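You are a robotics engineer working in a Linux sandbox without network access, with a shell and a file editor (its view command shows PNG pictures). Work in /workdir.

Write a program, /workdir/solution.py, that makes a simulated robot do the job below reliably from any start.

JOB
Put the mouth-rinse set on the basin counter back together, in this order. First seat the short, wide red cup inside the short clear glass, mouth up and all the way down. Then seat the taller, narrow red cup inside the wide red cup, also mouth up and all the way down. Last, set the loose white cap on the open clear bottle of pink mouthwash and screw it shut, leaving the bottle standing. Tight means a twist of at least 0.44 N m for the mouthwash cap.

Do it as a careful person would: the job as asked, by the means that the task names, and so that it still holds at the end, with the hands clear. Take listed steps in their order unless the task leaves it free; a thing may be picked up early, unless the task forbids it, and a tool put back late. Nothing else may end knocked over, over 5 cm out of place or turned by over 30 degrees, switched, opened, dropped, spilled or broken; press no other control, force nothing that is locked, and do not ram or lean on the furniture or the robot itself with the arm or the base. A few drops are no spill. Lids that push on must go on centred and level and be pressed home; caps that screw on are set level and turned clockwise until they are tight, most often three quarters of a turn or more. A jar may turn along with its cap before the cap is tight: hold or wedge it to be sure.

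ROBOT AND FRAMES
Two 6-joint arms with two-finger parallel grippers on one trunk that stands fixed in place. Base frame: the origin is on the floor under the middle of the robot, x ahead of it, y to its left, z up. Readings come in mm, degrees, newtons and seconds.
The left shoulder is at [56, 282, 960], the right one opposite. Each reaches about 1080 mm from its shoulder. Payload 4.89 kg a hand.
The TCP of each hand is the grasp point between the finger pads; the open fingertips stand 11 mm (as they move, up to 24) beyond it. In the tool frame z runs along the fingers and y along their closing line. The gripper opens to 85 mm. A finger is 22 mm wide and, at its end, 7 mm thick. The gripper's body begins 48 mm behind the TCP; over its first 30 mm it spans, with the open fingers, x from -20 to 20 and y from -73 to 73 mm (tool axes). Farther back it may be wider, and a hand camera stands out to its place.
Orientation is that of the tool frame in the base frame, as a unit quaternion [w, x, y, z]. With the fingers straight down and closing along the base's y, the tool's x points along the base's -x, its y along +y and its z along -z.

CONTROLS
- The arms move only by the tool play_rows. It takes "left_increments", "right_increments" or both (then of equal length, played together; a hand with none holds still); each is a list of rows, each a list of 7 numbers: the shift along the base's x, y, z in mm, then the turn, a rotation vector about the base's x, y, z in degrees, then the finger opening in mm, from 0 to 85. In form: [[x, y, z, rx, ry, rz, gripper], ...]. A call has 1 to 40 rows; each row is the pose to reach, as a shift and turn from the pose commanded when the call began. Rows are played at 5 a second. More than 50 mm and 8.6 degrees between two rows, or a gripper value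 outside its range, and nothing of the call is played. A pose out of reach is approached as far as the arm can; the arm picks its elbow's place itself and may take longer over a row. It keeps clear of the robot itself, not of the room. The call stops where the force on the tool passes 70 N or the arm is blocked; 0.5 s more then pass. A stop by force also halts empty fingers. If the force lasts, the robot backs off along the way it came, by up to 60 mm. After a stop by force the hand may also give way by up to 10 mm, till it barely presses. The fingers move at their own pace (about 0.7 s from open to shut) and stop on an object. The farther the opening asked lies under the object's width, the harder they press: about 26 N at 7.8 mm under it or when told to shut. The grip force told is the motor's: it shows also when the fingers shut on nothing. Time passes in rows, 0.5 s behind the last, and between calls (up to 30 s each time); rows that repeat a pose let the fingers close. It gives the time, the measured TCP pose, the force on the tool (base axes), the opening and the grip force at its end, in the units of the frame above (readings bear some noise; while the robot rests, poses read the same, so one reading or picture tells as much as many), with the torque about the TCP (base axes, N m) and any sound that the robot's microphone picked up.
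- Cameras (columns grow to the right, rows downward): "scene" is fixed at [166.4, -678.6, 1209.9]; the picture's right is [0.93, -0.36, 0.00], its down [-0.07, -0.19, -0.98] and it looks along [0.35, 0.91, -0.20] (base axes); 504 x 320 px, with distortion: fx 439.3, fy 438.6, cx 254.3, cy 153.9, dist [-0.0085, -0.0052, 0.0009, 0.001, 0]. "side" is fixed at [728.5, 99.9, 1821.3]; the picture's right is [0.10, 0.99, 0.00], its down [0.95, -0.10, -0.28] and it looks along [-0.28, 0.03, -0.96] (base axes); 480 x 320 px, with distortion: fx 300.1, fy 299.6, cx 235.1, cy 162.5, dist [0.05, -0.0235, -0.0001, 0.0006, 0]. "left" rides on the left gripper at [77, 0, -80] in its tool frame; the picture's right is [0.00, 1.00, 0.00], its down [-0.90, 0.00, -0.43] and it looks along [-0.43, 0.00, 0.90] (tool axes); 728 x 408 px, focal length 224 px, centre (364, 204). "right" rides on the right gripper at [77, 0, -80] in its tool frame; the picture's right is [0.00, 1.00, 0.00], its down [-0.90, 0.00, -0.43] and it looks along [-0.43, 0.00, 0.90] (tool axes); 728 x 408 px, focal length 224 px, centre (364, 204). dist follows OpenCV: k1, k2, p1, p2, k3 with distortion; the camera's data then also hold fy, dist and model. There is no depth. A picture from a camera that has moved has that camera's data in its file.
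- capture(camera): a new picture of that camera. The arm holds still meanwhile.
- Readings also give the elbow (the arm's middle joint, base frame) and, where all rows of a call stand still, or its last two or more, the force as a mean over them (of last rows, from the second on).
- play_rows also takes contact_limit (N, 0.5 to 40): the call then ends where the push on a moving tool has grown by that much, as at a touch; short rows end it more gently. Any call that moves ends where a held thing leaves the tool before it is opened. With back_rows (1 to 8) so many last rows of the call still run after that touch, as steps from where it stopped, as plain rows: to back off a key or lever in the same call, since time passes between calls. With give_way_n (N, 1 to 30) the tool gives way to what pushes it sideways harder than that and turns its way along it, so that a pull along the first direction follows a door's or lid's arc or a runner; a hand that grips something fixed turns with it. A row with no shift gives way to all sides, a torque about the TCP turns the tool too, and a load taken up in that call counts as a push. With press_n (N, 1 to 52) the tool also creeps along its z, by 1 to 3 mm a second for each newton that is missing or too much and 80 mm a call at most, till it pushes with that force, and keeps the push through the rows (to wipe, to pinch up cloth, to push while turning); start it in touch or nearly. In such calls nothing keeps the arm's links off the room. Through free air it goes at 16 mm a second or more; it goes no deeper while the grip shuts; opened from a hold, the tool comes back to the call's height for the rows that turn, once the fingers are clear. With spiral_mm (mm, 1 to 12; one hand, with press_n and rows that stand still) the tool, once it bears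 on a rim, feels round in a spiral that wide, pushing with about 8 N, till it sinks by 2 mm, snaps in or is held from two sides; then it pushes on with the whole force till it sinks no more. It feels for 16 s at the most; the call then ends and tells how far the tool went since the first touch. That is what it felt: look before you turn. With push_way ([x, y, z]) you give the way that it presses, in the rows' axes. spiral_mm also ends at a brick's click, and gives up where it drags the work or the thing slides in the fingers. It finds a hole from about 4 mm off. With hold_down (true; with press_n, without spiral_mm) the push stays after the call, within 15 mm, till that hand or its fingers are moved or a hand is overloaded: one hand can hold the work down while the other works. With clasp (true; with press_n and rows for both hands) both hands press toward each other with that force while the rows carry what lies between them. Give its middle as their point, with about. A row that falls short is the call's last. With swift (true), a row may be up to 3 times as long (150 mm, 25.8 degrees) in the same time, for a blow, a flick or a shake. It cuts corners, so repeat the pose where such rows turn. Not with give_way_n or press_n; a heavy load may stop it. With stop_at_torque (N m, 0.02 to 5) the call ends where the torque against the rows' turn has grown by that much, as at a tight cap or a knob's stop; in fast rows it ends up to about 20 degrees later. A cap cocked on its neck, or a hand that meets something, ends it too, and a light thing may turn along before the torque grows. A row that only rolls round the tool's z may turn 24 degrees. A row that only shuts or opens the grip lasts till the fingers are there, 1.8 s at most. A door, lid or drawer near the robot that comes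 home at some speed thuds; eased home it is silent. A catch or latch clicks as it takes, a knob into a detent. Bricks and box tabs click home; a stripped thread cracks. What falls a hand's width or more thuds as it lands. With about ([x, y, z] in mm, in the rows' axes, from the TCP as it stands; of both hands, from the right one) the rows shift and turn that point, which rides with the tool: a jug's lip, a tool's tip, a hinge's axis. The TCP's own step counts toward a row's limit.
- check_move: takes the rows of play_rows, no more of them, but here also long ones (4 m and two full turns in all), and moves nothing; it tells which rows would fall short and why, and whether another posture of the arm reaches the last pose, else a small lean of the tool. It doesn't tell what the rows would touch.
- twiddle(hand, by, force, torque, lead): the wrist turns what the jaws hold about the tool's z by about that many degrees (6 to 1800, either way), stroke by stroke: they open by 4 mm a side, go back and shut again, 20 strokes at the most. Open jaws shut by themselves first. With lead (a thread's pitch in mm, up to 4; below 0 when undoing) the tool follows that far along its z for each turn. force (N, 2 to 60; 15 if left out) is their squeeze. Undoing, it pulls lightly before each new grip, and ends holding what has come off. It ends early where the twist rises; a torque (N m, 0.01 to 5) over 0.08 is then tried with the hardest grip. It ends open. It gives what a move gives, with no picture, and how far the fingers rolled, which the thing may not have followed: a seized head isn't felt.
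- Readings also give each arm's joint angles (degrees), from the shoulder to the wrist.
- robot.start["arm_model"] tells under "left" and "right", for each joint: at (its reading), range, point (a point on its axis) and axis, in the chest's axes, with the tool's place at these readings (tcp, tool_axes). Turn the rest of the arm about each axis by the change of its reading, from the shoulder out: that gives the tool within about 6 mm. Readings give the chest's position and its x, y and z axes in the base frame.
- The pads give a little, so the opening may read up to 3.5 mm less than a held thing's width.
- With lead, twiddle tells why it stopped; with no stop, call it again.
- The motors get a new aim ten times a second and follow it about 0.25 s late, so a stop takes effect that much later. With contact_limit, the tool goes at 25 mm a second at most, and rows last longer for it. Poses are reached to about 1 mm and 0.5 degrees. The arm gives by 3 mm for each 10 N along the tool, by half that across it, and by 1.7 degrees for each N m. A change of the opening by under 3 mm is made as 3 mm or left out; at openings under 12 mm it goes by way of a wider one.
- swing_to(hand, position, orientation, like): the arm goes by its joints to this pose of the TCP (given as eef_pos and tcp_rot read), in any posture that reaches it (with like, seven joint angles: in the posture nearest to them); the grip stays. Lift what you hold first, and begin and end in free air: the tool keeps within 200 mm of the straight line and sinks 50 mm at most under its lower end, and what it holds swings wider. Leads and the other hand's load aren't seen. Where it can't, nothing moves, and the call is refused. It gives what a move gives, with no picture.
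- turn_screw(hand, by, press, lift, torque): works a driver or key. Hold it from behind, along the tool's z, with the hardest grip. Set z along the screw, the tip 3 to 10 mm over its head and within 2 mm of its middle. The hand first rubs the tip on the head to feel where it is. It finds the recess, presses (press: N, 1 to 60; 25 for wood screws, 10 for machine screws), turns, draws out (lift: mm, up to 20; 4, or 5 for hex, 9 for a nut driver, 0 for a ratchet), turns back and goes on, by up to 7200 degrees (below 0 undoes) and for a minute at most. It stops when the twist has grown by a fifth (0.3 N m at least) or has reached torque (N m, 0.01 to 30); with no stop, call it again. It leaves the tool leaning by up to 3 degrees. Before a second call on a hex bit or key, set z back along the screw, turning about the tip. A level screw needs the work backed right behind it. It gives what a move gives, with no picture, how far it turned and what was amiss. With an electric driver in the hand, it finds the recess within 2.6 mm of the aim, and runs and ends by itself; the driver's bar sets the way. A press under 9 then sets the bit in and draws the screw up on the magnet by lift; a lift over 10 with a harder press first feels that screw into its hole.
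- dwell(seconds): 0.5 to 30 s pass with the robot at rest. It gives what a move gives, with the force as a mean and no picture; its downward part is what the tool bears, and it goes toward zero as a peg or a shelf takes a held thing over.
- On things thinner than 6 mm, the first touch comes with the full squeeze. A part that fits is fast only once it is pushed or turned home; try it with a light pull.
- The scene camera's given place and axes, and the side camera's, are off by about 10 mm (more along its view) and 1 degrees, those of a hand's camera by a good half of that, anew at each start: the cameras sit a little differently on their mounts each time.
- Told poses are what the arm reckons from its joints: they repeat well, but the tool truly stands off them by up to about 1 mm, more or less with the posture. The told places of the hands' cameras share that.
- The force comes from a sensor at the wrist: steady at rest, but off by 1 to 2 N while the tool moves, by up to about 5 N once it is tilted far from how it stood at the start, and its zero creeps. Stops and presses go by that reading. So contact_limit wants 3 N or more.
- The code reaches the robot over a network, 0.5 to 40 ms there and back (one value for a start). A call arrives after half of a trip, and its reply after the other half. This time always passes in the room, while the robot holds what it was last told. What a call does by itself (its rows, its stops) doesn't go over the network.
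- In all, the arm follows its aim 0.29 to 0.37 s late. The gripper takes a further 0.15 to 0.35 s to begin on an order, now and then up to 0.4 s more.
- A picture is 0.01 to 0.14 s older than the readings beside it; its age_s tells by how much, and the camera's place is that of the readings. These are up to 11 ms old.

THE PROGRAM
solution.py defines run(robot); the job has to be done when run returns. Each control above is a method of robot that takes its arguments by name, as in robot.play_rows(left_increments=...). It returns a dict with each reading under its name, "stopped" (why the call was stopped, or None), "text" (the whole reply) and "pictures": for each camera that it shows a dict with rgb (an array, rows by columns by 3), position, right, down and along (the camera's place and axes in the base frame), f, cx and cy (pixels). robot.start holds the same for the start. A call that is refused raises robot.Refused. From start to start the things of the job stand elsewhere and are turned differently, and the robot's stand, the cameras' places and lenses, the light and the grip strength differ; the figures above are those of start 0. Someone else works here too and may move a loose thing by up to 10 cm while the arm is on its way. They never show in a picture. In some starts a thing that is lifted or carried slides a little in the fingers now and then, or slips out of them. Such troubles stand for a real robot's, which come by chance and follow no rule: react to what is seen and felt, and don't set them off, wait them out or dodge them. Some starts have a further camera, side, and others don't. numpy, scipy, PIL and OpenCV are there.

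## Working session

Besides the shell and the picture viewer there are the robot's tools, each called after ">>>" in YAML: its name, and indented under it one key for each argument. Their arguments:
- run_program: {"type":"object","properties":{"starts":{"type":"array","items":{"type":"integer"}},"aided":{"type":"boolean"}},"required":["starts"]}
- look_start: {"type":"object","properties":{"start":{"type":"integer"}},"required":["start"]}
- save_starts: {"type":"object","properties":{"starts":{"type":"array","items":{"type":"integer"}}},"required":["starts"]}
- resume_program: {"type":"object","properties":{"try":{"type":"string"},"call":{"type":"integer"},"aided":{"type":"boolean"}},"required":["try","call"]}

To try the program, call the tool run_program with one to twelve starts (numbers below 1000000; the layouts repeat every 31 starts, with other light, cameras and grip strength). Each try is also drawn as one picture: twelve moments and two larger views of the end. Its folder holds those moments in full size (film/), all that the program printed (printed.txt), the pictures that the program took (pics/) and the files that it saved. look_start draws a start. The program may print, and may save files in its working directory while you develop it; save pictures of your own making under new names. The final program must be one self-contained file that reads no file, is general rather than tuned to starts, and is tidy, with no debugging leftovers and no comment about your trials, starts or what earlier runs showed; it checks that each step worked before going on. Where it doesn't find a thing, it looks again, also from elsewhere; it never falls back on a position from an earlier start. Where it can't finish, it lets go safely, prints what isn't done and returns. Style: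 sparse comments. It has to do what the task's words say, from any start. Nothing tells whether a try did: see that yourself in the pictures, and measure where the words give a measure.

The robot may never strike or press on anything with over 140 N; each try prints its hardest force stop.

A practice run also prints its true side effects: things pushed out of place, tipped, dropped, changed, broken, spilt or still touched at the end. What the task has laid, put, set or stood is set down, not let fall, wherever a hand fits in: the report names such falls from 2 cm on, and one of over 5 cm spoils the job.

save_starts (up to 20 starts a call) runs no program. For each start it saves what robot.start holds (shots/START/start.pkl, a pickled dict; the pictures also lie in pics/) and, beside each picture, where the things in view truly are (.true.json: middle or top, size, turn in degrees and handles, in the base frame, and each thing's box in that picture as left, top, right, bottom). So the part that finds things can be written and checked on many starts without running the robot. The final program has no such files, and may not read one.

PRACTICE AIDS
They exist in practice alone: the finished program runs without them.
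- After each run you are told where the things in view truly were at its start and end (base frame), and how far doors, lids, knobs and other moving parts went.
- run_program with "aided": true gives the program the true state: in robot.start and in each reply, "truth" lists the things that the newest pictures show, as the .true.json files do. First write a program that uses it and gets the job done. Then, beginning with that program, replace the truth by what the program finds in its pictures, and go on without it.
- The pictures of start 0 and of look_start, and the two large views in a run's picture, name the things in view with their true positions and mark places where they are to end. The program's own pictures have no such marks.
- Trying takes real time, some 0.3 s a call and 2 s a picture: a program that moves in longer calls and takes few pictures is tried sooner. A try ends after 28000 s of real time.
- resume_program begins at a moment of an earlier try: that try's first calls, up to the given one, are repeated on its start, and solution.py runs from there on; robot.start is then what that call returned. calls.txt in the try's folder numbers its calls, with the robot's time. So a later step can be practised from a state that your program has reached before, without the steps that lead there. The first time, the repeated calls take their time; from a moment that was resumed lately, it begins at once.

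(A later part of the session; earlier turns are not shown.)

>>> run_program:
  starts: [0,2,3,6,10,14,17,19]
  aided: true

```text
start 0: the program ran to its end; ended at 49 s after 46 calls; force stops 0; side effects: none; picture: runs/009_start0/film.png
truly, at the start (base frame, mm): wide rinse cup middle [457.0, 0.0, 849.0], turned -113.0 degrees; cup glass top [669.0, 32.0, 829.0], turned -151.0 degrees; tall rinse cup middle [370.0, -20.0, 858.0], turned 135.0 degrees; rinse cup top [457.0, 0.0, 828.0], turned -113.0 degrees; mouthwash bottle middle [780.0, 21.0, 922.0], turned -90.0 degrees; foam soap pump middle [823.0, -165.0, 980.0], slid to -0.0 (shut 0.0, open 7.0); foam soap pump collar middle [826.0, -162.0, 949.0], turned -90.0 degrees; short glass middle [669.0, 32.0, 857.0], turned -151.0 degrees; mouthwash cap middle [400.0, 150.0, 844.0], turned -90.0 degrees; foam soap dispenser middle [826.0, -162.0, 883.0], turned -90.0 degrees; sprayer head middle [417.0, 671.0, 1083.0], turned -128.0 degrees; faucet lever middle [790.0, 325.0, 928.0], turned to -0.0 degrees (shut 0.0, open 28.0); face wash pump middle [833.0, 120.0, 1021.0], slid to -0.0 (shut 0.0, open 8.0); face wash pump collar middle [837.0, 119.0, 989.0], turned -18.0 degrees; bathroom cleaner trigger middle [434.0, 691.0, 1075.0], turned to -0.0 degrees (shut 0.0, open 20.0)
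truly, at the end (base frame, mm): wide rinse cup middle [457.0, 0.0, 849.0], turned -113.0 degrees; cup glass top [669.0, 32.0, 829.0], turned -151.0 degrees; tall rinse cup middle [370.0, -20.0, 858.0], turned 135.0 degrees; rinse cup top [457.0, 0.0, 828.0], turned -113.0 degrees; mouthwash bottle middle [780.0, 21.0, 922.0], turned -90.0 degrees; mouthwash cap middle [400.0, 150.0, 844.0], turned -90.0 degrees; sprayer head middle [417.0, 671.0, 1083.0], turned -128.0 degrees; short glass middle [669.0, 32.0, 857.0], turned -151.0 degrees; towel ring top [296.0, 691.0, 1147.0], turned -90.0 degrees; bathroom cleaner trigger middle [434.0, 691.0, 1075.0], turned to -0.0 degrees (shut 0.0, open 20.0); ribbed fingertip towel middle [299.0, 691.0, 1071.0], its own corners [[227.0, 695.0, 980.0], [368.0, 690.0, 986.0], [367.0, 703.0, 985.0], [225.0, 701.0, 984.0]], 12% lying open; hand soap pump middle [706.0, 616.0, 1024.0], slid to -0.0 (shut 0.0, open 14.0); faucet lever middle [790.0, 325.0, 928.0], turned to -0.0 degrees (shut 0.0, open 28.0); face wash pump middle [833.0, 120.0, 1021.0], slid to -0.0 (shut 0.0, open 8.0); face wash pump collar middle [837.0, 119.0, 989.0], turned -18.0 degrees; bathroom cleaner spray middle [410.0, 661.0, 943.0], turned -128.0 degrees
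truly, parts that move: foam soap pump slides from 0 (shut) to 7 (open) mm: -0 at the start, -0 to -0 on the way, -0 at the end; faucet lever turns from 0 (shut) to 28 (open) degrees: -0 at the start, -0 to -0 on the way, -0 at the end; face wash pump slides from 0 (shut) to 8 (open) mm: -0 at the start, -0 to -0 on the way, -0 at the end; bathroom cleaner trigger turns from 0 (shut) to 20 (open) degrees: -0 at the start, -0 to -0 on the way, -0 at the end; hand soap pump slides from 0 (shut) to 14 (open) mm: -0 at the start, -0 to -0 on the way, -0 at the end; faucet temperature swivel turns from -45 (shut) to 45 (open) degrees: -0 at the start, -0 to -0 on the way, -0 at the end; paper holder arm turns from 0 (shut) to 90 (open) degrees: 0 at the start, 0 to 0 on the way, 0 at the end

start 2: the program ran to its end; ended at 56 s after 46 calls; force stops 0; side effects: none; picture: runs/009_start2/film.png
truly, at the start (base frame, mm): wide rinse cup middle [455.0, -69.0, 849.0], turned -73.0 degrees; cup glass top [775.0, -25.0, 829.0], turned 125.0 degrees; tall rinse cup middle [628.0, -46.0, 858.0], turned -72.0 degrees; rinse cup top [455.0, -69.0, 828.0], turned -73.0 degrees; mouthwash bottle middle [830.0, -162.0, 922.0], turned -90.0 degrees; foam soap pump middle [873.0, -348.0, 980.0], slid to -0.0 (shut 0.0, open 7.0); foam soap pump collar middle [876.0, -345.0, 949.0], turned -90.0 degrees; toilet roll middle [864.0, -525.0, 878.0], turned -90.0 degrees; foam soap dispenser middle [876.0, -345.0, 883.0], turned -90.0 degrees; mouthwash cap middle [450.0, 50.0, 844.0], turned -90.0 degrees
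truly, at the end (base frame, mm): wide rinse cup middle [455.0, -69.0, 849.0], turned -73.0 degrees; cup glass top [775.0, -25.0, 829.0], turned 125.0 degrees; tall rinse cup middle [628.0, -46.0, 858.0], turned -72.0 degrees; rinse cup top [455.0, -69.0, 828.0], turned -73.0 degrees; mouthwash bottle middle [830.0, -162.0, 922.0], turned -90.0 degrees; mouthwash cap middle [450.0, 50.0, 844.0], turned -90.0 degrees; sprayer head middle [468.0, 570.0, 1083.0], turned -128.0 degrees; bathroom cleaner trigger middle [484.0, 591.0, 1075.0], turned to -0.0 degrees (shut 0.0, open 20.0); ribbed fingertip towel middle [349.0, 591.0, 1071.0], its own corners [[277.0, 595.0, 980.0], [418.0, 590.0, 986.0], [417.0, 603.0, 985.0], [275.0, 600.0, 984.0]], 12% lying open; red reset button middle [618.0, 640.0, 1082.0], slid to -0.0 (shut 0.0, open 3.0); black test button middle [618.0, 640.0, 1072.0], slid to -0.0 (shut 0.0, open 3.0); short glass middle [775.0, -25.0, 857.0], turned 125.0 degrees; bathroom cleaner spray middle [460.0, 561.0, 943.0], turned -128.0 degrees; hand soap pump middle [756.0, 516.0, 1024.0], slid to -0.0 (shut 0.0, open 14.0); faucet lever middle [840.0, 225.0, 928.0], turned to -0.0 degrees (shut 0.0, open 28.0); face wash pump middle [883.0, 19.0, 1021.0], slid to -0.0 (shut 0.0, open 8.0)
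truly, parts that move: foam soap pump slides from 0 (shut) to 7 (open) mm: -0 at the start, -0 to -0 on the way, -0 at the end; bathroom cleaner trigger turns from 0 (shut) to 20 (open) degrees: -0 at the start, -0 to -0 on the way, -0 at the end; red reset button slides from 0 (shut) to 3 (open) mm: -0 at the start, -0 to -0 on the way, -0 at the end; black test button slides from 0 (shut) to 3 (open) mm: -0 at the start, -0 to -0 on the way, -0 at the end; hand soap pump slides from 0 (shut) to 14 (open) mm: -0 at the start, -0 to -0 on the way, -0 at the end; face wash pump slides from 0 (shut) to 8 (open) mm: -0 at the start, -0 to -0 on the way, -0 at the end; faucet lever turns from 0 (shut) to 28 (open) degrees: -0 at the start, -0 to -0 on the way, -0 at the end; faucet temperature swivel turns from -45 (shut) to 45 (open) degrees: -0 at the start, -0 to -0 on the way, -0 at the end

start 3: the program ran to its end; ended at 49 s after 46 calls; force stops 0; side effects: none; picture: runs/009_start3/film.png
truly, at the start (base frame, mm): wide rinse cup middle [374.0, 29.0, 849.0], turned 91.0 degrees; cup glass top [473.0, 73.0, 829.0], turned 108.0 degrees; tall rinse cup middle [441.0, -25.0, 858.0], turned 92.0 degrees; rinse cup top [374.0, 29.0, 828.0], turned 91.0 degrees; mouthwash bottle middle [748.0, -20.0, 922.0], turned -90.0 degrees; sprayer head middle [418.0, 670.0, 1083.0], turned -128.0 degrees; mouthwash cap middle [400.0, 150.0, 844.0], turned -90.0 degrees; faucet lever middle [790.0, 325.0, 928.0], turned to -0.0 degrees (shut 0.0, open 28.0); bathroom cleaner trigger middle [434.0, 691.0, 1075.0], turned to -0.0 degrees (shut 0.0, open 20.0); foam soap pump middle [791.0, -206.0, 980.0], slid to -0.0 (shut 0.0, open 7.0); short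 glass middle [473.0, 73.0, 857.0], turned 108.0 degrees; face wash pump middle [833.0, 119.0, 1021.0], slid to -0.0 (shut 0.0, open 8.0); towel ring top [296.0, 691.0, 1147.0], turned -90.0 degrees
truly, at the end (base frame, mm): wide rinse cup middle [374.0, 29.0, 849.0], turned 91.0 degrees; cup glass top [473.0, 73.0, 829.0], turned 108.0 degrees; tall rinse cup middle [441.0, -25.0, 858.0], turned 92.0 degrees; rinse cup top [374.0, 29.0, 828.0], turned 91.0 degrees; mouthwash bottle middle [748.0, -20.0, 922.0], turned -90.0 degrees; mouthwash cap middle [400.0, 150.0, 844.0], turned -90.0 degrees; short glass middle [473.0, 73.0, 857.0], turned 108.0 degrees; sprayer head middle [418.0, 670.0, 1083.0], turned -128.0 degrees; towel ring top [296.0, 691.0, 1147.0], turned -90.0 degrees; bathroom cleaner trigger middle [434.0, 691.0, 1075.0], turned to -0.0 degrees (shut 0.0, open 20.0); ribbed fingertip towel middle [299.0, 691.0, 1071.0], its own corners [[227.0, 695.0, 980.0], [368.0, 690.0, 986.0], [367.0, 703.0, 985.0], [225.0, 700.0, 984.0]], 12% lying open; black test button middle [568.0, 740.0, 1072.0], slid to -0.0 (shut 0.0, open 3.0); hand soap pump middle [706.0, 616.0, 1024.0], slid to -0.0 (shut 0.0, open 14.0); faucet lever middle [790.0, 325.0, 928.0], turned to -0.0 degrees (shut 0.0, open 28.0); face wash pump middle [833.0, 119.0, 1021.0], slid to -0.0 (shut 0.0, open 8.0); face wash pump collar middle [837.0, 119.0, 989.0], turned -18.0 degrees
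truly, parts that move: faucet lever turns from 0 (shut) to 28 (open) degrees: -0 at the start, -0 to -0 on the way, -0 at the end; bathroom cleaner trigger turns from 0 (shut) to 20 (open) degrees: -0 at the start, -0 to -0 on the way, -0 at the end; foam soap pump slides from 0 (shut) to 7 (open) mm: -0 at the start, -0 to -0 on the way, -0 at the end; face wash pump slides from 0 (shut) to 8 (open) mm: -0 at the start, -0 to -0 on the way, -0 at the end; black test button slides from 0 (shut) to 3 (open) mm: -0 at the start, -0 to -0 on the way, -0 at the end; hand soap pump slides from 0 (shut) to 14 (open) mm: -0 at the start, -0 to -0 on the way, -0 at the end

start 6: the program ran to its end; ended at 51 s after 46 calls; force stops 0; side effects: none; picture: runs/009_start6/film.png
truly, at the start (base frame, mm): wide rinse cup middle [460.0, 45.0, 849.0], turned -46.0 degrees; cup glass top [644.0, -4.0, 829.0], turned 138.0 degrees; tall rinse cup middle [712.0, 91.0, 858.0], turned -85.0 degrees; rinse cup top [460.0, 45.0, 828.0], turned -46.0 degrees; mouthwash bottle middle [780.0, 11.0, 922.0], turned -90.0 degrees; mouthwash cap middle [400.0, 150.0, 844.0], turned -90.0 degrees; sprayer head middle [417.0, 671.0, 1083.0], turned -128.0 degrees; short glass middle [644.0, -4.0, 857.0], turned 138.0 degrees; faucet lever middle [790.0, 325.0, 928.0], turned to -0.0 degrees (shut 0.0, open 28.0); foam soap pump middle [823.0, -175.0, 980.0], slid to -0.0 (shut 0.0, open 7.0); hand soap pump middle [706.0, 616.0, 1024.0], slid to -0.0 (shut 0.0, open 14.0); face wash pump middle [833.0, 120.0, 1021.0], slid to -0.0 (shut 0.0, open 8.0); faucet temperature swivel middle [807.0, 325.0, 899.0], turned to -0.0 degrees (shut -45.0, open 45.0); foam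 soap pump collar middle [826.0, -172.0, 949.0], turned -90.0 degrees; face wash pump collar middle [837.0, 119.0, 989.0], turned -18.0 degrees; hand soap pump collar middle [712.0, 622.0, 984.0], turned -30.0 degrees
truly, at the end (base frame, mm): wide rinse cup middle [525.0, 14.0, 849.0], turned -43.0 degrees; cup glass top [644.0, -4.0, 829.0], turned 138.0 degrees; tall rinse cup middle [712.0, 91.0, 858.0], turned -85.0 degrees; rinse cup top [525.0, 14.0, 828.0], turned -43.0 degrees; mouthwash bottle middle [780.0, 11.0, 922.0], turned -90.0 degrees; mouthwash cap middle [400.0, 150.0, 844.0], turned -90.0 degrees; sprayer head middle [417.0, 671.0, 1083.0], turned -128.0 degrees; short glass middle [644.0, -4.0, 857.0], turned 138.0 degrees; ribbed fingertip towel middle [299.0, 691.0, 1071.0], its own corners [[227.0, 695.0, 980.0], [368.0, 690.0, 986.0], [367.0, 703.0, 985.0], [225.0, 701.0, 984.0]], 12% lying open; hand soap pump middle [706.0, 616.0, 1024.0], slid to -0.0 (shut 0.0, open 14.0); faucet lever middle [790.0, 325.0, 928.0], turned to -0.0 degrees (shut 0.0, open 28.0); face wash pump middle [833.0, 120.0, 1021.0], slid to -0.0 (shut 0.0, open 8.0); face wash pump collar middle [837.0, 119.0, 989.0], turned -18.0 degrees; bathroom cleaner spray middle [410.0, 661.0, 943.0], turned -128.0 degrees; hand soap pump collar middle [712.0, 622.0, 984.0], turned -30.0 degrees
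truly, parts that move: faucet lever turns from 0 (shut) to 28 (open) degrees: -0 at the start, -0 to -0 on the way, -0 at the end; foam soap pump slides from 0 (shut) to 7 (open) mm: -0 at the start, -0 to -0 on the way, -0 at the end; hand soap pump slides from 0 (shut) to 14 (open) mm: -0 at the start, -0 to -0 on the way, -0 at the end; face wash pump slides from 0 (shut) to 8 (open) mm: -0 at the start, -0 to -0 on the way, -0 at the end; faucet temperature swivel turns from -45 (shut) to 45 (open) degrees: -0 at the start, -0 to -0 on the way, -0 at the end; paper holder arm turns from 0 (shut) to 90 (open) degrees: 0 at the start, 0 to 0 on the way, 0 at the end; drain lift rod slides from 0 (shut) to 22 (open) mm: -0 at the start, -0 to -0 on the way, -0 at the end

start 10: the program ran to its end; ended at 50 s after 46 calls; force stops 0; side effects: none; picture: runs/009_start10/film.png
truly, at the start (base frame, mm): wide rinse cup middle [366.0, 15.0, 849.0], turned 19.0 degrees; cup glass top [640.0, -12.0, 829.0], turned 104.0 degrees; tall rinse cup middle [556.0, -7.0, 858.0], turned -27.0 degrees; rinse cup top [366.0, 15.0, 828.0], turned 19.0 degrees; mouthwash bottle middle [728.0, -20.0, 922.0], turned -90.0 degrees; face wash pump middle [833.0, 119.0, 1021.0], slid to -0.0 (shut 0.0, open 8.0); mouthwash cap middle [400.0, 150.0, 844.0], turned -90.0 degrees; face wash pump collar middle [837.0, 119.0, 989.0], turned -18.0 degrees; faucet lever middle [790.0, 325.0, 928.0], turned to -0.0 degrees (shut 0.0, open 28.0); short glass middle [640.0, -12.0, 857.0], turned 104.0 degrees; faucet temperature swivel middle [807.0, 325.0, 899.0], turned to -0.0 degrees (shut -45.0, open 45.0); foam soap pump middle [771.0, -206.0, 980.0],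 slid to -0.0 (shut 0.0, open 7.0); face wash bottle middle [837.0, 119.0, 905.0], turned -18.0 degrees
truly, at the end (base frame, mm): wide rinse cup middle [366.0, 15.0, 849.0], turned 19.0 degrees; cup glass top [640.0, -12.0, 829.0], turned 104.0 degrees; tall rinse cup middle [556.0, -7.0, 858.0], turned -27.0 degrees; rinse cup top [366.0, 15.0, 828.0], turned 19.0 degrees; mouthwash bottle middle [728.0, -20.0, 922.0], turned -90.0 degrees; mouthwash cap middle [400.0, 150.0, 844.0], turned -90.0 degrees; sprayer head middle [418.0, 670.0, 1083.0], turned -128.0 degrees; short glass middle [640.0, -12.0, 857.0], turned 104.0 degrees; towel ring top [296.0, 691.0, 1147.0], turned -90.0 degrees; bathroom cleaner trigger middle [434.0, 691.0, 1075.0], turned to -0.0 degrees (shut 0.0, open 20.0); ribbed fingertip towel middle [299.0, 691.0, 1071.0], its own corners [[227.0, 695.0, 980.0], [368.0, 690.0, 986.0], [367.0, 703.0, 985.0], [225.0, 700.0, 984.0]], 12% lying open; hand soap pump middle [706.0, 616.0, 1024.0], slid to -0.0 (shut 0.0, open 14.0); faucet lever middle [790.0, 325.0, 928.0], turned to -0.0 degrees (shut 0.0, open 28.0); face wash pump middle [833.0, 119.0, 1021.0], slid to -0.0 (shut 0.0, open 8.0); face wash pump collar middle [837.0, 119.0, 989.0], turned -18.0 degrees; bathroom cleaner spray middle [410.0, 661.0, 943.0], turned -128.0 degrees
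truly, parts that move: face wash pump slides from 0 (shut) to 8 (open) mm: -0 at the start, -0 to -0 on the way, -0 at the end; faucet lever turns from 0 (shut) to 28 (open) degrees: -0 at the start, -0 to -0 on the way, -0 at the end; faucet temperature swivel turns from -45 (shut) to 45 (open) degrees: -0 at the start, -0 to -0 on the way, -0 at the end; foam soap pump slides from 0 (shut) to 7 (open) mm: -0 at the start, -0 to -0 on the way, -0 at the end; bathroom cleaner trigger turns from 0 (shut) to 20 (open) degrees: -0 at the start, -0 to -0 on the way, -0 at the end; hand soap pump slides from 0 (shut) to 14 (open) mm: -0 at the start, -0 to -0 on the way, -0 at the end; paper holder arm turns from 0 (shut) to 90 (open) degrees: 0 at the start, 0 to 0 on the way, 0 at the end

start 14: the program ran to its end; ended at 53 s after 46 calls; force stops 0; side effects: none; picture: runs/009_start14/film.png
truly, at the start (base frame, mm): wide rinse cup middle [408.0, -39.0, 849.0], turned 74.0 degrees; cup glass top [636.0, -58.0, 829.0], turned 179.0 degrees; tall rinse cup middle [756.0, -55.0, 858.0], turned -4.0 degrees; rinse cup top [408.0, -39.0, 828.0], turned 74.0 degrees; mouthwash bottle middle [830.0, -27.0, 922.0], turned -90.0 degrees; mouthwash cap middle [450.0, 100.0, 844.0], turned -90.0 degrees; short glass middle [636.0, -58.0, 857.0], turned 179.0 degrees; foam soap pump middle [873.0, -213.0, 980.0], slid to -0.0 (shut 0.0, open 7.0); sprayer head middle [467.0, 621.0, 1083.0], turned -128.0 degrees; towel ring top [346.0, 641.0, 1147.0], turned -90.0 degrees
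truly, at the end (base frame, mm): wide rinse cup middle [408.0, -39.0, 849.0], turned 74.0 degrees; cup glass top [636.0, -58.0, 829.0], turned 179.0 degrees; tall rinse cup middle [756.0, -55.0, 858.0], turned -4.0 degrees; rinse cup top [408.0, -39.0, 828.0], turned 74.0 degrees; mouthwash bottle middle [830.0, -27.0, 922.0], turned -90.0 degrees; mouthwash cap middle [450.0, 100.0, 844.0], turned -90.0 degrees; sprayer head middle [467.0, 621.0, 1083.0], turned -128.0 degrees; short glass middle [636.0, -58.0, 857.0], turned 179.0 degrees; bathroom cleaner trigger middle [484.0, 641.0, 1075.0], turned to -0.0 degrees (shut 0.0, open 20.0); ribbed fingertip towel middle [349.0, 641.0, 1071.0], its own corners [[277.0, 645.0, 980.0], [418.0, 640.0, 986.0], [417.0, 653.0, 985.0], [275.0, 651.0, 984.0]], 12% lying open; red reset button middle [618.0, 690.0, 1082.0], slid to -0.0 (shut 0.0, open 3.0); black test button middle [618.0, 690.0, 1072.0], slid to -0.0 (shut 0.0, open 3.0); bathroom cleaner spray middle [460.0, 611.0, 943.0], turned -128.0 degrees; hand soap pump middle [756.0, 566.0, 1024.0], slid to -0.0 (shut 0.0, open 14.0); faucet lever middle [840.0, 275.0, 928.0], turned to -0.0 degrees (shut 0.0, open 28.0); face wash pump middle [883.0, 70.0, 1021.0], slid to -0.0 (shut 0.0, open 8.0)
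truly, parts that move: foam soap pump slides from 0 (shut) to 7 (open) mm: -0 at the start, -0 to -0 on the way, -0 at the end; bathroom cleaner trigger turns from 0 (shut) to 20 (open) degrees: -0 at the start, -0 to -0 on the way, -0 at the end; red reset button slides from 0 (shut) to 3 (open) mm: -0 at the start, -0 to -0 on the way, -0 at the end; black test button slides from 0 (shut) to 3 (open) mm: -0 at the start, -0 to -0 on the way, -0 at the end; hand soap pump slides from 0 (shut) to 14 (open) mm: -0 at the start, -0 to -0 on the way, -0 at the end; face wash pump slides from 0 (shut) to 8 (open) mm: -0 at the start, -0 to -0 on the way, -0 at the end; faucet lever turns from 0 (shut) to 28 (open) degrees: -0 at the start, -0 to -0 on the way, -0 at the end; paper holder arm turns from 0 (shut) to 90 (open) degrees: 0 at the start, 0 to 0 on the way, 0 at the end

start 17: the program ran to its end; ended at 52 s after 46 calls; force stops 0; side effects: none; picture: runs/009_start17/film.png
truly, at the start (base frame, mm): wide rinse cup middle [365.0, -1.0, 849.0], turned -6.0 degrees; cup glass top [631.0, 21.0, 829.0], turned 50.0 degrees; tall rinse cup middle [488.0, 48.0, 858.0], turned -96.0 degrees; rinse cup top [365.0, -1.0, 828.0], turned -6.0 degrees; mouthwash bottle middle [722.0, -20.0, 922.0], turned -90.0 degrees; mouthwash cap middle [400.0, 150.0, 844.0], turned -90.0 degrees; face wash pump middle [833.0, 120.0, 1021.0], slid to -0.0 (shut 0.0, open 8.0); foam soap pump middle [765.0, -206.0, 980.0], slid to -0.0 (shut 0.0, open 7.0); faucet lever middle [790.0, 325.0, 928.0], turned to -0.0 degrees (shut 0.0, open 28.0); face wash pump collar middle [837.0, 119.0, 989.0], turned -18.0 degrees; foam soap pump collar middle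 [768.0, -203.0, 949.0], turned -90.0 degrees; faucet temperature swivel middle [807.0, 325.0, 899.0], turned to -0.0 degrees (shut -45.0, open 45.0); sprayer head middle [417.0, 671.0, 1083.0], turned -128.0 degrees; short glass middle [631.0, 21.0, 857.0], turned 50.0 degrees
truly, at the end (base frame, mm): wide rinse cup middle [365.0, -1.0, 849.0], turned -6.0 degrees; cup glass top [631.0, 21.0, 829.0], turned 50.0 degrees; tall rinse cup middle [488.0, 48.0, 858.0], turned -96.0 degrees; rinse cup top [365.0, -1.0, 828.0], turned -6.0 degrees; mouthwash bottle middle [722.0, -20.0, 922.0], turned -90.0 degrees; mouthwash cap middle [400.0, 150.0, 844.0], turned -90.0 degrees; short glass middle [631.0, 21.0, 857.0], turned 50.0 degrees; sprayer head middle [417.0, 671.0, 1083.0], turned -128.0 degrees; bathroom cleaner trigger middle [434.0, 691.0, 1075.0], turned to -0.0 degrees (shut 0.0, open 20.0); hand soap pump middle [706.0, 616.0, 1024.0], slid to -0.0 (shut 0.0, open 14.0); faucet lever middle [790.0, 325.0, 928.0], turned to -0.0 degrees (shut 0.0, open 28.0); face wash pump middle [833.0, 120.0, 1021.0], slid to -0.0 (shut 0.0, open 8.0); face wash pump collar middle [837.0, 119.0, 989.0], turned -18.0 degrees; bathroom cleaner spray middle [410.0, 661.0, 943.0], turned -128.0 degrees; hand soap pump collar middle [712.0, 622.0, 984.0], turned -30.0 degrees
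truly, parts that move: face wash pump slides from 0 (shut) to 8 (open) mm: -0 at the start, -0 to -0 on the way, -0 at the end; foam soap pump slides from 0 (shut) to 7 (open) mm: -0 at the start, -0 to -0 on the way, -0 at the end; faucet lever turns from 0 (shut) to 28 (open) degrees: -0 at the start, -0 to -0 on the way, -0 at the end; faucet temperature swivel turns from -45 (shut) to 45 (open) degrees: -0 at the start, -0 to -0 on the way, -0 at the end; bathroom cleaner trigger turns from 0 (shut) to 20 (open) degrees: -0 at the start, -0 to -0 on the way, -0 at the end; hand soap pump slides from 0 (shut) to 14 (open) mm: -0 at the start, -0 to -0 on the way, -0 at the end; paper holder arm turns from 0 (shut) to 90 (open) degrees: 0 at the start, 0 to 0 on the way, 0 at the end

start 19: the program ran to its end; ended at 54 s after 46 calls; force stops 0; side effects: none; picture: runs/009_start19/film.png
truly, at the start (base frame, mm): wide rinse cup middle [445.0, -45.0, 849.0], turned 88.0 degrees; cup glass top [535.0, 27.0, 829.0], turned 15.0 degrees; tall rinse cup middle [753.0, -55.0, 858.0], turned 12.0 degrees; rinse cup top [445.0, -45.0, 828.0], turned 88.0 degrees; mouthwash bottle middle [830.0, -119.0, 922.0], turned -90.0 degrees; mouthwash cap middle [450.0, 100.0, 844.0], turned -90.0 degrees; short glass middle [535.0, 27.0, 857.0], turned 15.0 degrees
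truly, at the end (base frame, mm): wide rinse cup middle [445.0, -45.0, 849.0], turned 88.0 degrees; cup glass top [535.0, 27.0, 829.0], turned 15.0 degrees; tall rinse cup middle [753.0, -55.0, 858.0], turned 12.0 degrees; rinse cup top [445.0, -45.0, 828.0], turned 88.0 degrees; mouthwash bottle middle [830.0, -119.0, 922.0], turned -90.0 degrees; mouthwash cap middle [450.0, 100.0, 844.0], turned -90.0 degrees; short glass middle [535.0, 27.0, 857.0], turned 15.0 degrees; sprayer head middle [468.0, 620.0, 1083.0], turned -128.0 degrees; ribbed fingertip towel middle [349.0, 641.0, 1071.0], its own corners [[277.0, 645.0, 980.0], [418.0, 640.0, 986.0], [417.0, 653.0, 985.0], [275.0, 650.0, 984.0]], 12% lying open; bathroom cleaner spray middle [460.0, 611.0, 943.0], turned -128.0 degrees; hand soap pump middle [756.0, 566.0, 1024.0], slid to -0.0 (shut 0.0, open 14.0); faucet lever middle [840.0, 275.0, 928.0], turned to -0.0 degrees (shut 0.0, open 28.0); face wash pump middle [883.0, 69.0, 1021.0], slid to -0.0 (shut 0.0, open 8.0); face wash pump collar middle [887.0, 69.0, 989.0], turned -18.0 degrees
truly, parts that move: hand soap pump slides from 0 (shut) to 14 (open) mm: -0 at the start, -0 to -0 on the way, -0 at the end; face wash pump slides from 0 (shut) to 8 (open) mm: -0 at the start, -0 to -0 on the way, -0 at the end; faucet lever turns from 0 (shut) to 28 (open) degrees: -0 at the start, -0 to -0 on the way, -0 at the end; faucet temperature swivel turns from -45 (shut) to 45 (open) degrees: -0 at the start, -0 to -0 on the way, -0 at the end; foam soap pump slides from 0 (shut) to 7 (open) mm: -0 at the start, -0 to -0 on the way, -0 at the end; paper holder arm turns from 0 (shut) to 90 (open) degrees: 0 at the start, 0 to 0 on the way, 0 at the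 end
```

```bash
cd /workdir && ls && cat base.py && cat e8.py && cat kin.py && cat show.py mont.py lib_truth.py
```

```text
base.py
e1.py
e2.py
e3.py
e4.py
e5.py
e6.py
e7.py
e8.py
kin.py
lib_truth.py
mont.py
pics
runs
shots
show.py
solution.py
start0
v
import numpy as np, cv2, pickle
from scipy.spatial.transform import Rotation as Rot

DOWN = np.diag([-1.0, 1.0, -1.0])
def rz(d): return Rot.from_euler('z', d, degrees=True).as_matrix()
def ry(d): return Rot.from_euler('y', d, degrees=True).as_matrix()
def rx(d): return Rot.from_euler('x', d, degrees=True).as_matrix()

class Arm:
    def __init__(s, bot, name):
        s.bot, s.name = bot, name
        s.grip = min(85.0, bot.last[name + '_opening'])
    @property
    def p(s): return np.array(s.bot.last[s.name + '_eef_pos'], float)
    @property
    def R(s):
        w, x, y, z = s.bot.last[s.name + '_tcp_rot']
        return Rot.from_quat([x, y, z, w]).as_matrix()
    def rows(s, p, R=None, grip=None, step=40, turn=8):
        d = np.array(p, float) - s.p
        rv = np.zeros(3) if R is None else Rot.from_matrix(R @ s.R.T).as_rotvec(degrees=True)
        n = int(max(1, np.ceil(np.linalg.norm(d) / step), np.ceil(np.linalg.norm(rv) / turn)))
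        g = s.grip if grip is None else grip
        return [[*map(float, d * k / n), *map(float, rv * k / n), float(g)] for k in range(1, n + 1)]
    def play(s, rows, **kw):
        s.grip = rows[-1][6]
        r = s.bot.robot.play_rows(**{s.name + '_increments': rows}, **kw)
        s.bot.last = r
        if r['stopped'] and 'as much as was asked' not in r['stopped']: print('STOP', s.name, r['stopped'])
        return r
    def go(s, p, R=None, grip=None, step=40, turn=8, hold=1, **kw):
        rows = s.rows(p, R, grip, step, turn)
        while len(rows) + hold > 40:
            s.play(rows[:30], **kw); rows = s.rows(p, R, grip, step, turn)
        return s.play(rows + [rows[-1]] * hold, **kw)
    def fingers(s, g, n=5):
        return s.play([[0, 0, 0, 0, 0, 0, float(g)]] * n)

class Bot:
    def __init__(s, robot):
        s.robot, s.last = robot, robot.start
        s.left, s.right = Arm(s, 'left'), Arm(s, 'right')
        s.log = []
    def cap(s, cam, tag=''):
        r = s.robot.capture(camera=cam)
        s.log.append((tag, cam, r['pictures'][cam], {k: v for k, v in s.last.items() if k != 'pictures'}, r.get('truth')))
        return r
    def save(s): pickle.dump(s.log, open('log.pkl', 'wb'))
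def tr(robot):
    return {t['name']: t for t in robot.start['truth']}
def tru(r, n):
    for t in r['truth']:
        if t['name'] == n: return t
def brief(b, h='left'):
    r = b.last
    return f"t={r['time']} p={r[h+'_eef_pos']} F={r[h+'_wrist_force']} T={r[h+'_torque']} op={r[h+'_opening']} gf={r[h+'_grip_force']} stop={r['stopped']} " + ' | '.join(l for l in r['text'].split('\n') if not l.startswith(('left', 'right', 'chest', 'time')))
CAM = np.array([77., 0, -80]); ALONG = np.array([-0.4305, 0, 0.9026])
def aim(P, dist, yaw, tilt):
    R = rz(yaw) @ ry(tilt) @ DOWN
    return np.array(P) - dist * R @ ALONG - R @ CAM, R
def run(robot):
    b = Bot(robot); A = b.right; B = b.left
    B.go([420, 380, 1220], DOWN)
    T = {}
    def cap(tag):
        r = b.cap('right', tag)
        T.update({t['name']: t for t in r['truth']})
    for P, d, yaw, tilt in [((560, 20, 824), 400, 0, 0), ((540, 20, 824), 350, 40, 20), ((560, 20, 824), 380, 85, 5), ((620, 20, 824), 420, 40, -15),
                            ((600, 20, 824), 370, 0, 22), ((620, 20, 824), 420, -40, -15), ((560, 0, 824), 380, -85, 5), ((500, 0, 824), 350, -40, 20)]:
        A.go(*aim(P, d, yaw, tilt)); cap('cal')
    c = np.array(T['mouthwash bottle']['centre'])
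    for dx, dy, z, yaw, tilt in [(-110, -20, 1110, 0, -10), (-35, -15, 1075, 0, -8), (-35, -15, 1075, 60, -8), (-35, -15, 1075, -60, 0)]:
        A.go([c[0] + dx, c[1] + dy, z], rz(yaw) @ ry(tilt) @ DOWN); cap('bottle')
    A.go([560, 0, 1080], DOWN)
    for n in ['short glass', 'wide rinse cup', 'tall rinse cup', 'mouthwash cap']:
        c = T[n]['centre']
        A.go([c[0], c[1], 1010], DOWN, grip=0 if n[0] != 'm' else 66); cap(n)
        c = T[n]['centre']
        A.go([c[0], c[1], T[n]['foot_top_z'][1] + 50], DOWN); cap(n)
        A.go([c[0], c[1], 1000], DOWN)
    b.save()
import numpy as np
from scipy.spatial.transform import Rotation as Rot
from scipy.optimize import least_squares
def fk(m,q,chest=np.array([0,0,960.])):
    R=np.eye(3); t=np.zeros(3); pts=[]
    for i in range(7):
        a=np.array(m['axis'][i]); p=np.array(m['point'][i])
        pts.append(R@p+t+chest)
        Ri=Rot.from_rotvec(a*np.radians(q[i]-m['at'][i])).as_matrix()
        t=R@(p-Ri@p)+t; R=R@Ri
    return R@np.array(m['tcp'])+t+chest, R@np.array(m['tool_axes']).T, np.array(pts)
def ik(m,p,R,q0):
    idx=[0,1,3,4,5,6]
    def f(x):
        q=np.zeros(7); q[idx]=x
        a,B,_=fk(m,q)
        return np.r_[a-p,200*Rot.from_matrix(B@R.T).as_rotvec()]
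    r=least_squares(f,np.array(q0,float)[idx])
    q=np.zeros(7); q[idx]=r.x
    return q,r.cost
import sys,pickle,cv2
from mont import mont
log=pickle.load(open(sys.argv[1]+'/log.pkl','rb'))
idx=eval(sys.argv[2])
mont([log[i][2]['rgb'][...,::-1] for i in idx],'v/a.png',int(sys.argv[3]) if len(sys.argv)>3 else 3,[f'{i} {log[i][0]}' for i in idx])
import sys,cv2,numpy as np
def mont(ims,out,n=2,labels=None):
    h=max(i.shape[0] for i in ims); w=max(i.shape[1] for i in ims)
    o=[]
    for k,i in enumerate(ims):
        z=np.zeros((h,w,3),np.uint8); z[:i.shape[0],:i.shape[1]]=i
        cv2.putText(z,str(labels[k] if labels else k),(4,16),0,0.5,(0,255,255),1); o.append(z)
    while len(o)%n: o.append(np.zeros((h,w,3),np.uint8))
    cv2.imwrite(out,np.vstack([np.hstack(o[i:i+n]) for i in range(0,len(o),n)]))
if __name__=='__main__':
    mont([cv2.imread(f) for f in sys.argv[3:]],sys.argv[1],int(sys.argv[2]),[f.split('/')[-1] for f in sys.argv[3:]])
import json,glob,pickle,numpy as np
def truth(s):
    d={}
    for f in glob.glob(f'shots/{s}/pics/*.true.json'):
        for t in json.load(open(f))['things']:
            d[t['name']]=t
    return d
def start(s): return pickle.load(open(f'shots/{s}/start.pkl','rb'))
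```

```bash
cd /workdir && ls runs | head -100 && ls runs/009_start0 && python3 -c "
import pickle
L=pickle.load(open('runs/009_start0/log.pkl','rb'))
for i,e in enumerate(L):
    print(i,e[0],e[1],list(e[2].keys()) if i==0 else '', e[3]['right_eef_pos'], len(e))
print(L[0][4])
print({k:v for k,v in L[0][2].items() if k!='rgb'})
"
```

```text
002_start0
003_start0
004_start0
005_start0
006_start0
007_start1
007_start2
007_start3
007_start4
007_start5
007_start6
008_start1
008_start10
008_start11
008_start12
008_start5
008_start7
008_start8
008_start9
009_start0
009_start10
009_start14
009_start17
009_start19
009_start2
009_start3
009_start6
calls.txt
film
film.png
log.pkl
pics
printed.txt
solution.py
0 cal right ['position', 'right', 'down', 'along', 'f', 'cx', 'cy', 'age_s', 'rgb'] [464.5, 20.3, 1104.5] 5
1 cal right  [549.0, 26.6, 1070.9] 5
2 cal right  [554.4, -42.8, 1093.7] 5
3 cal right  [484.5, -94.4, 1086.3] 5
4 cal right  [618.2, 20.2, 1089.7] 5
5 cal right  [484.5, 134.8, 1086.5] 5
6 cal right  [554.4, 62.5, 1093.9] 5
7 cal right  [508.6, -7.7, 1070.6] 5
8 bottle right  [669.9, 1.4, 1110.0] 5
9 bottle right  [745.3, 5.8, 1074.8] 5
10 bottle right  [744.6, 6.2, 1075.2] 5
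11 bottle right  [745.3, 6.3, 1074.9] 5
12 short glass right  [669.6, 32.6, 1010.0] 5
13 short glass right  [668.1, 31.8, 941.0] 5
14 wide rinse cup right  [457.0, 0.3, 1009.9] 5
15 wide rinse cup right  [457.4, 0.5, 924.4] 5
16 tall rinse cup right  [370.7, -19.7, 1009.6] 5
17 tall rinse cup right  [369.8, -20.1, 942.9] 5
18 mouthwash cap right  [400.0, 150.3, 1009.4] 5
19 mouthwash cap right  [399.9, 149.6, 914.2] 5
[{'name': 'wide rinse cup', 'centre': [457.0, 0.0, 849.0], 'size': [54.0, 54.0, 50.0], 'yaw': -113.0, 'tilt': 0, 'foot_top_z': [824.0, 874.0]}, {'name': 'cup glass', 'top': [669.0, 32.0, 829.0], 'size': [47.0, 47.0], 'yaw': -151.0}, {'name': 'tall rinse cup', 'centre': [370.0, -20.0, 858.0], 'size': [44.0, 44.0, 68.0], 'yaw': 135.0, 'tilt': 0, 'foot_top_z': [824.0, 892.0]}, {'name': 'rinse cup', 'top': [457.0, 0.0, 828.0], 'size': [30.0, 30.0], 'yaw': -113.0}, {'name': 'mouthwash bottle', 'centre': [780.0, 21.0, 922.0], 'size': [78.0, 45.0, 197.0], 'yaw': -90.0, 'tilt': 0, 'foot_top_z': [824.0, 1021.0]}, {'name': 'mouthwash cap', 'centre': [400.0, 150.0, 844.0], 'size': [42.0, 41.0, 40.0], 'yaw': -90.0, 'tilt': 0, 'foot_top_z': [824.0, 864.0]}, {'name': 'sprayer head', 'centre': [417.0, 671.0, 1083.0], 'size': [90.0, 33.0, 71.0], 'yaw': -128.0, 'tilt': 0, 'foot_top_z': [1047.0, 1118.0]}, {'name': 'short glass', 'centre': [669.0, 32.0, 857.0], 'size': [69.0, 69.0, 67.0], 'yaw': -151.0, 'tilt': 0, 'foot_top_z': [824.0, 891.0]}, {'name': 'towel ring', 'top': [296.0, 691.0, 1147.0], 'size': [8.0, 100.0], 'yaw': -90.0}, {'name': 'bathroom cleaner trigger', 'centre': [434.0, 691.0, 1075.0], 'handles': [[437.0, 696.0, 1063.0]], 'moves': 'turns', 'axis': [-0.79, 0.62, 0.0], 'pivot': [429.0, 685.0, 1102.0], 'now': -0.0, 'shut_open': [0.0, 20.0]}, {'name': 'ribbed fingertip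 towel', 'centre': [299.0, 691.0, 1071.0], 'corners': [[368.0, 690.0, 986.0], [367.0, 703.0, 985.0], [225.0, 701.0, 984.0], [236.0, 684.0, 1148.0]], 'top_z': 1169.0, 'own_corners': [[227.0, 695.0, 980.0], [368.0, 690.0, 986.0], [367.0, 703.0, 985.0], [225.0, 701.0, 984.0]], 'lies_open': 0.12}, {'name': 'face wash pump', 'centre': [833.0, 120.0, 1021.0], 'handles': [[837.0, 119.0, 1027.0]], 'moves': 'slides', 'axis': [0.0, 0.0, -1.0], 'now': -0.0, 'shut_open': [0.0, 8.0]}, {'name': 'face wash pump collar', 'centre': [837.0, 119.0, 989.0], 'size': [34.0, 33.0, 27.0], 'yaw': -18.0, 'tilt': 0, 'foot_top_z': [975.0, 1002.0]}, {'name': 'hand soap pump', 'centre': [706.0, 616.0, 1024.0], 'handles': [[712.0, 622.0, 1029.0]], 'moves': 'slides', 'axis': [0.0, 0.0, -1.0], 'now': -0.0, 'shut_open': [0.0, 14.0]}, {'name': 'foam soap pump', 'centre': [823.0, -165.0, 980.0], 'handles': [[826.0, -162.0, 995.0]], 'moves': 'slides', 'axis': [0.0, 0.0, -1.0], 'now': -0.0, 'shut_open': [0.0, 7.0]}, {'name': 'foam soap pump collar', 'centre': [826.0, -162.0, 949.0], 'size': [26.0, 25.0, 11.0], 'yaw': -90.0, 'tilt': 0, 'foot_top_z': [943.0, 954.0]}]
{'position': array([ 387.4,   20.3, 1183.9]), 'right': array([0.0014, 1.    , 0.0011]), 'down': array([ 0.9017, -0.0018,  0.4324]), 'along': array([ 4.324e-01,  4.000e-04, -9.017e-01]), 'f': 223.8, 'cx': 364.0, 'cy': 204.0, 'age_s': 0.133}
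```

```bash
cd /workdir && python3 show.py runs/009_start0 "[0,1,2,3,4,5,6,7]" 2 && cp v/a.png v/b.png && python3 show.py runs/009_start0 "[8,9,10,12,13,14,17,19]" 2
```

```text
(no output)
```

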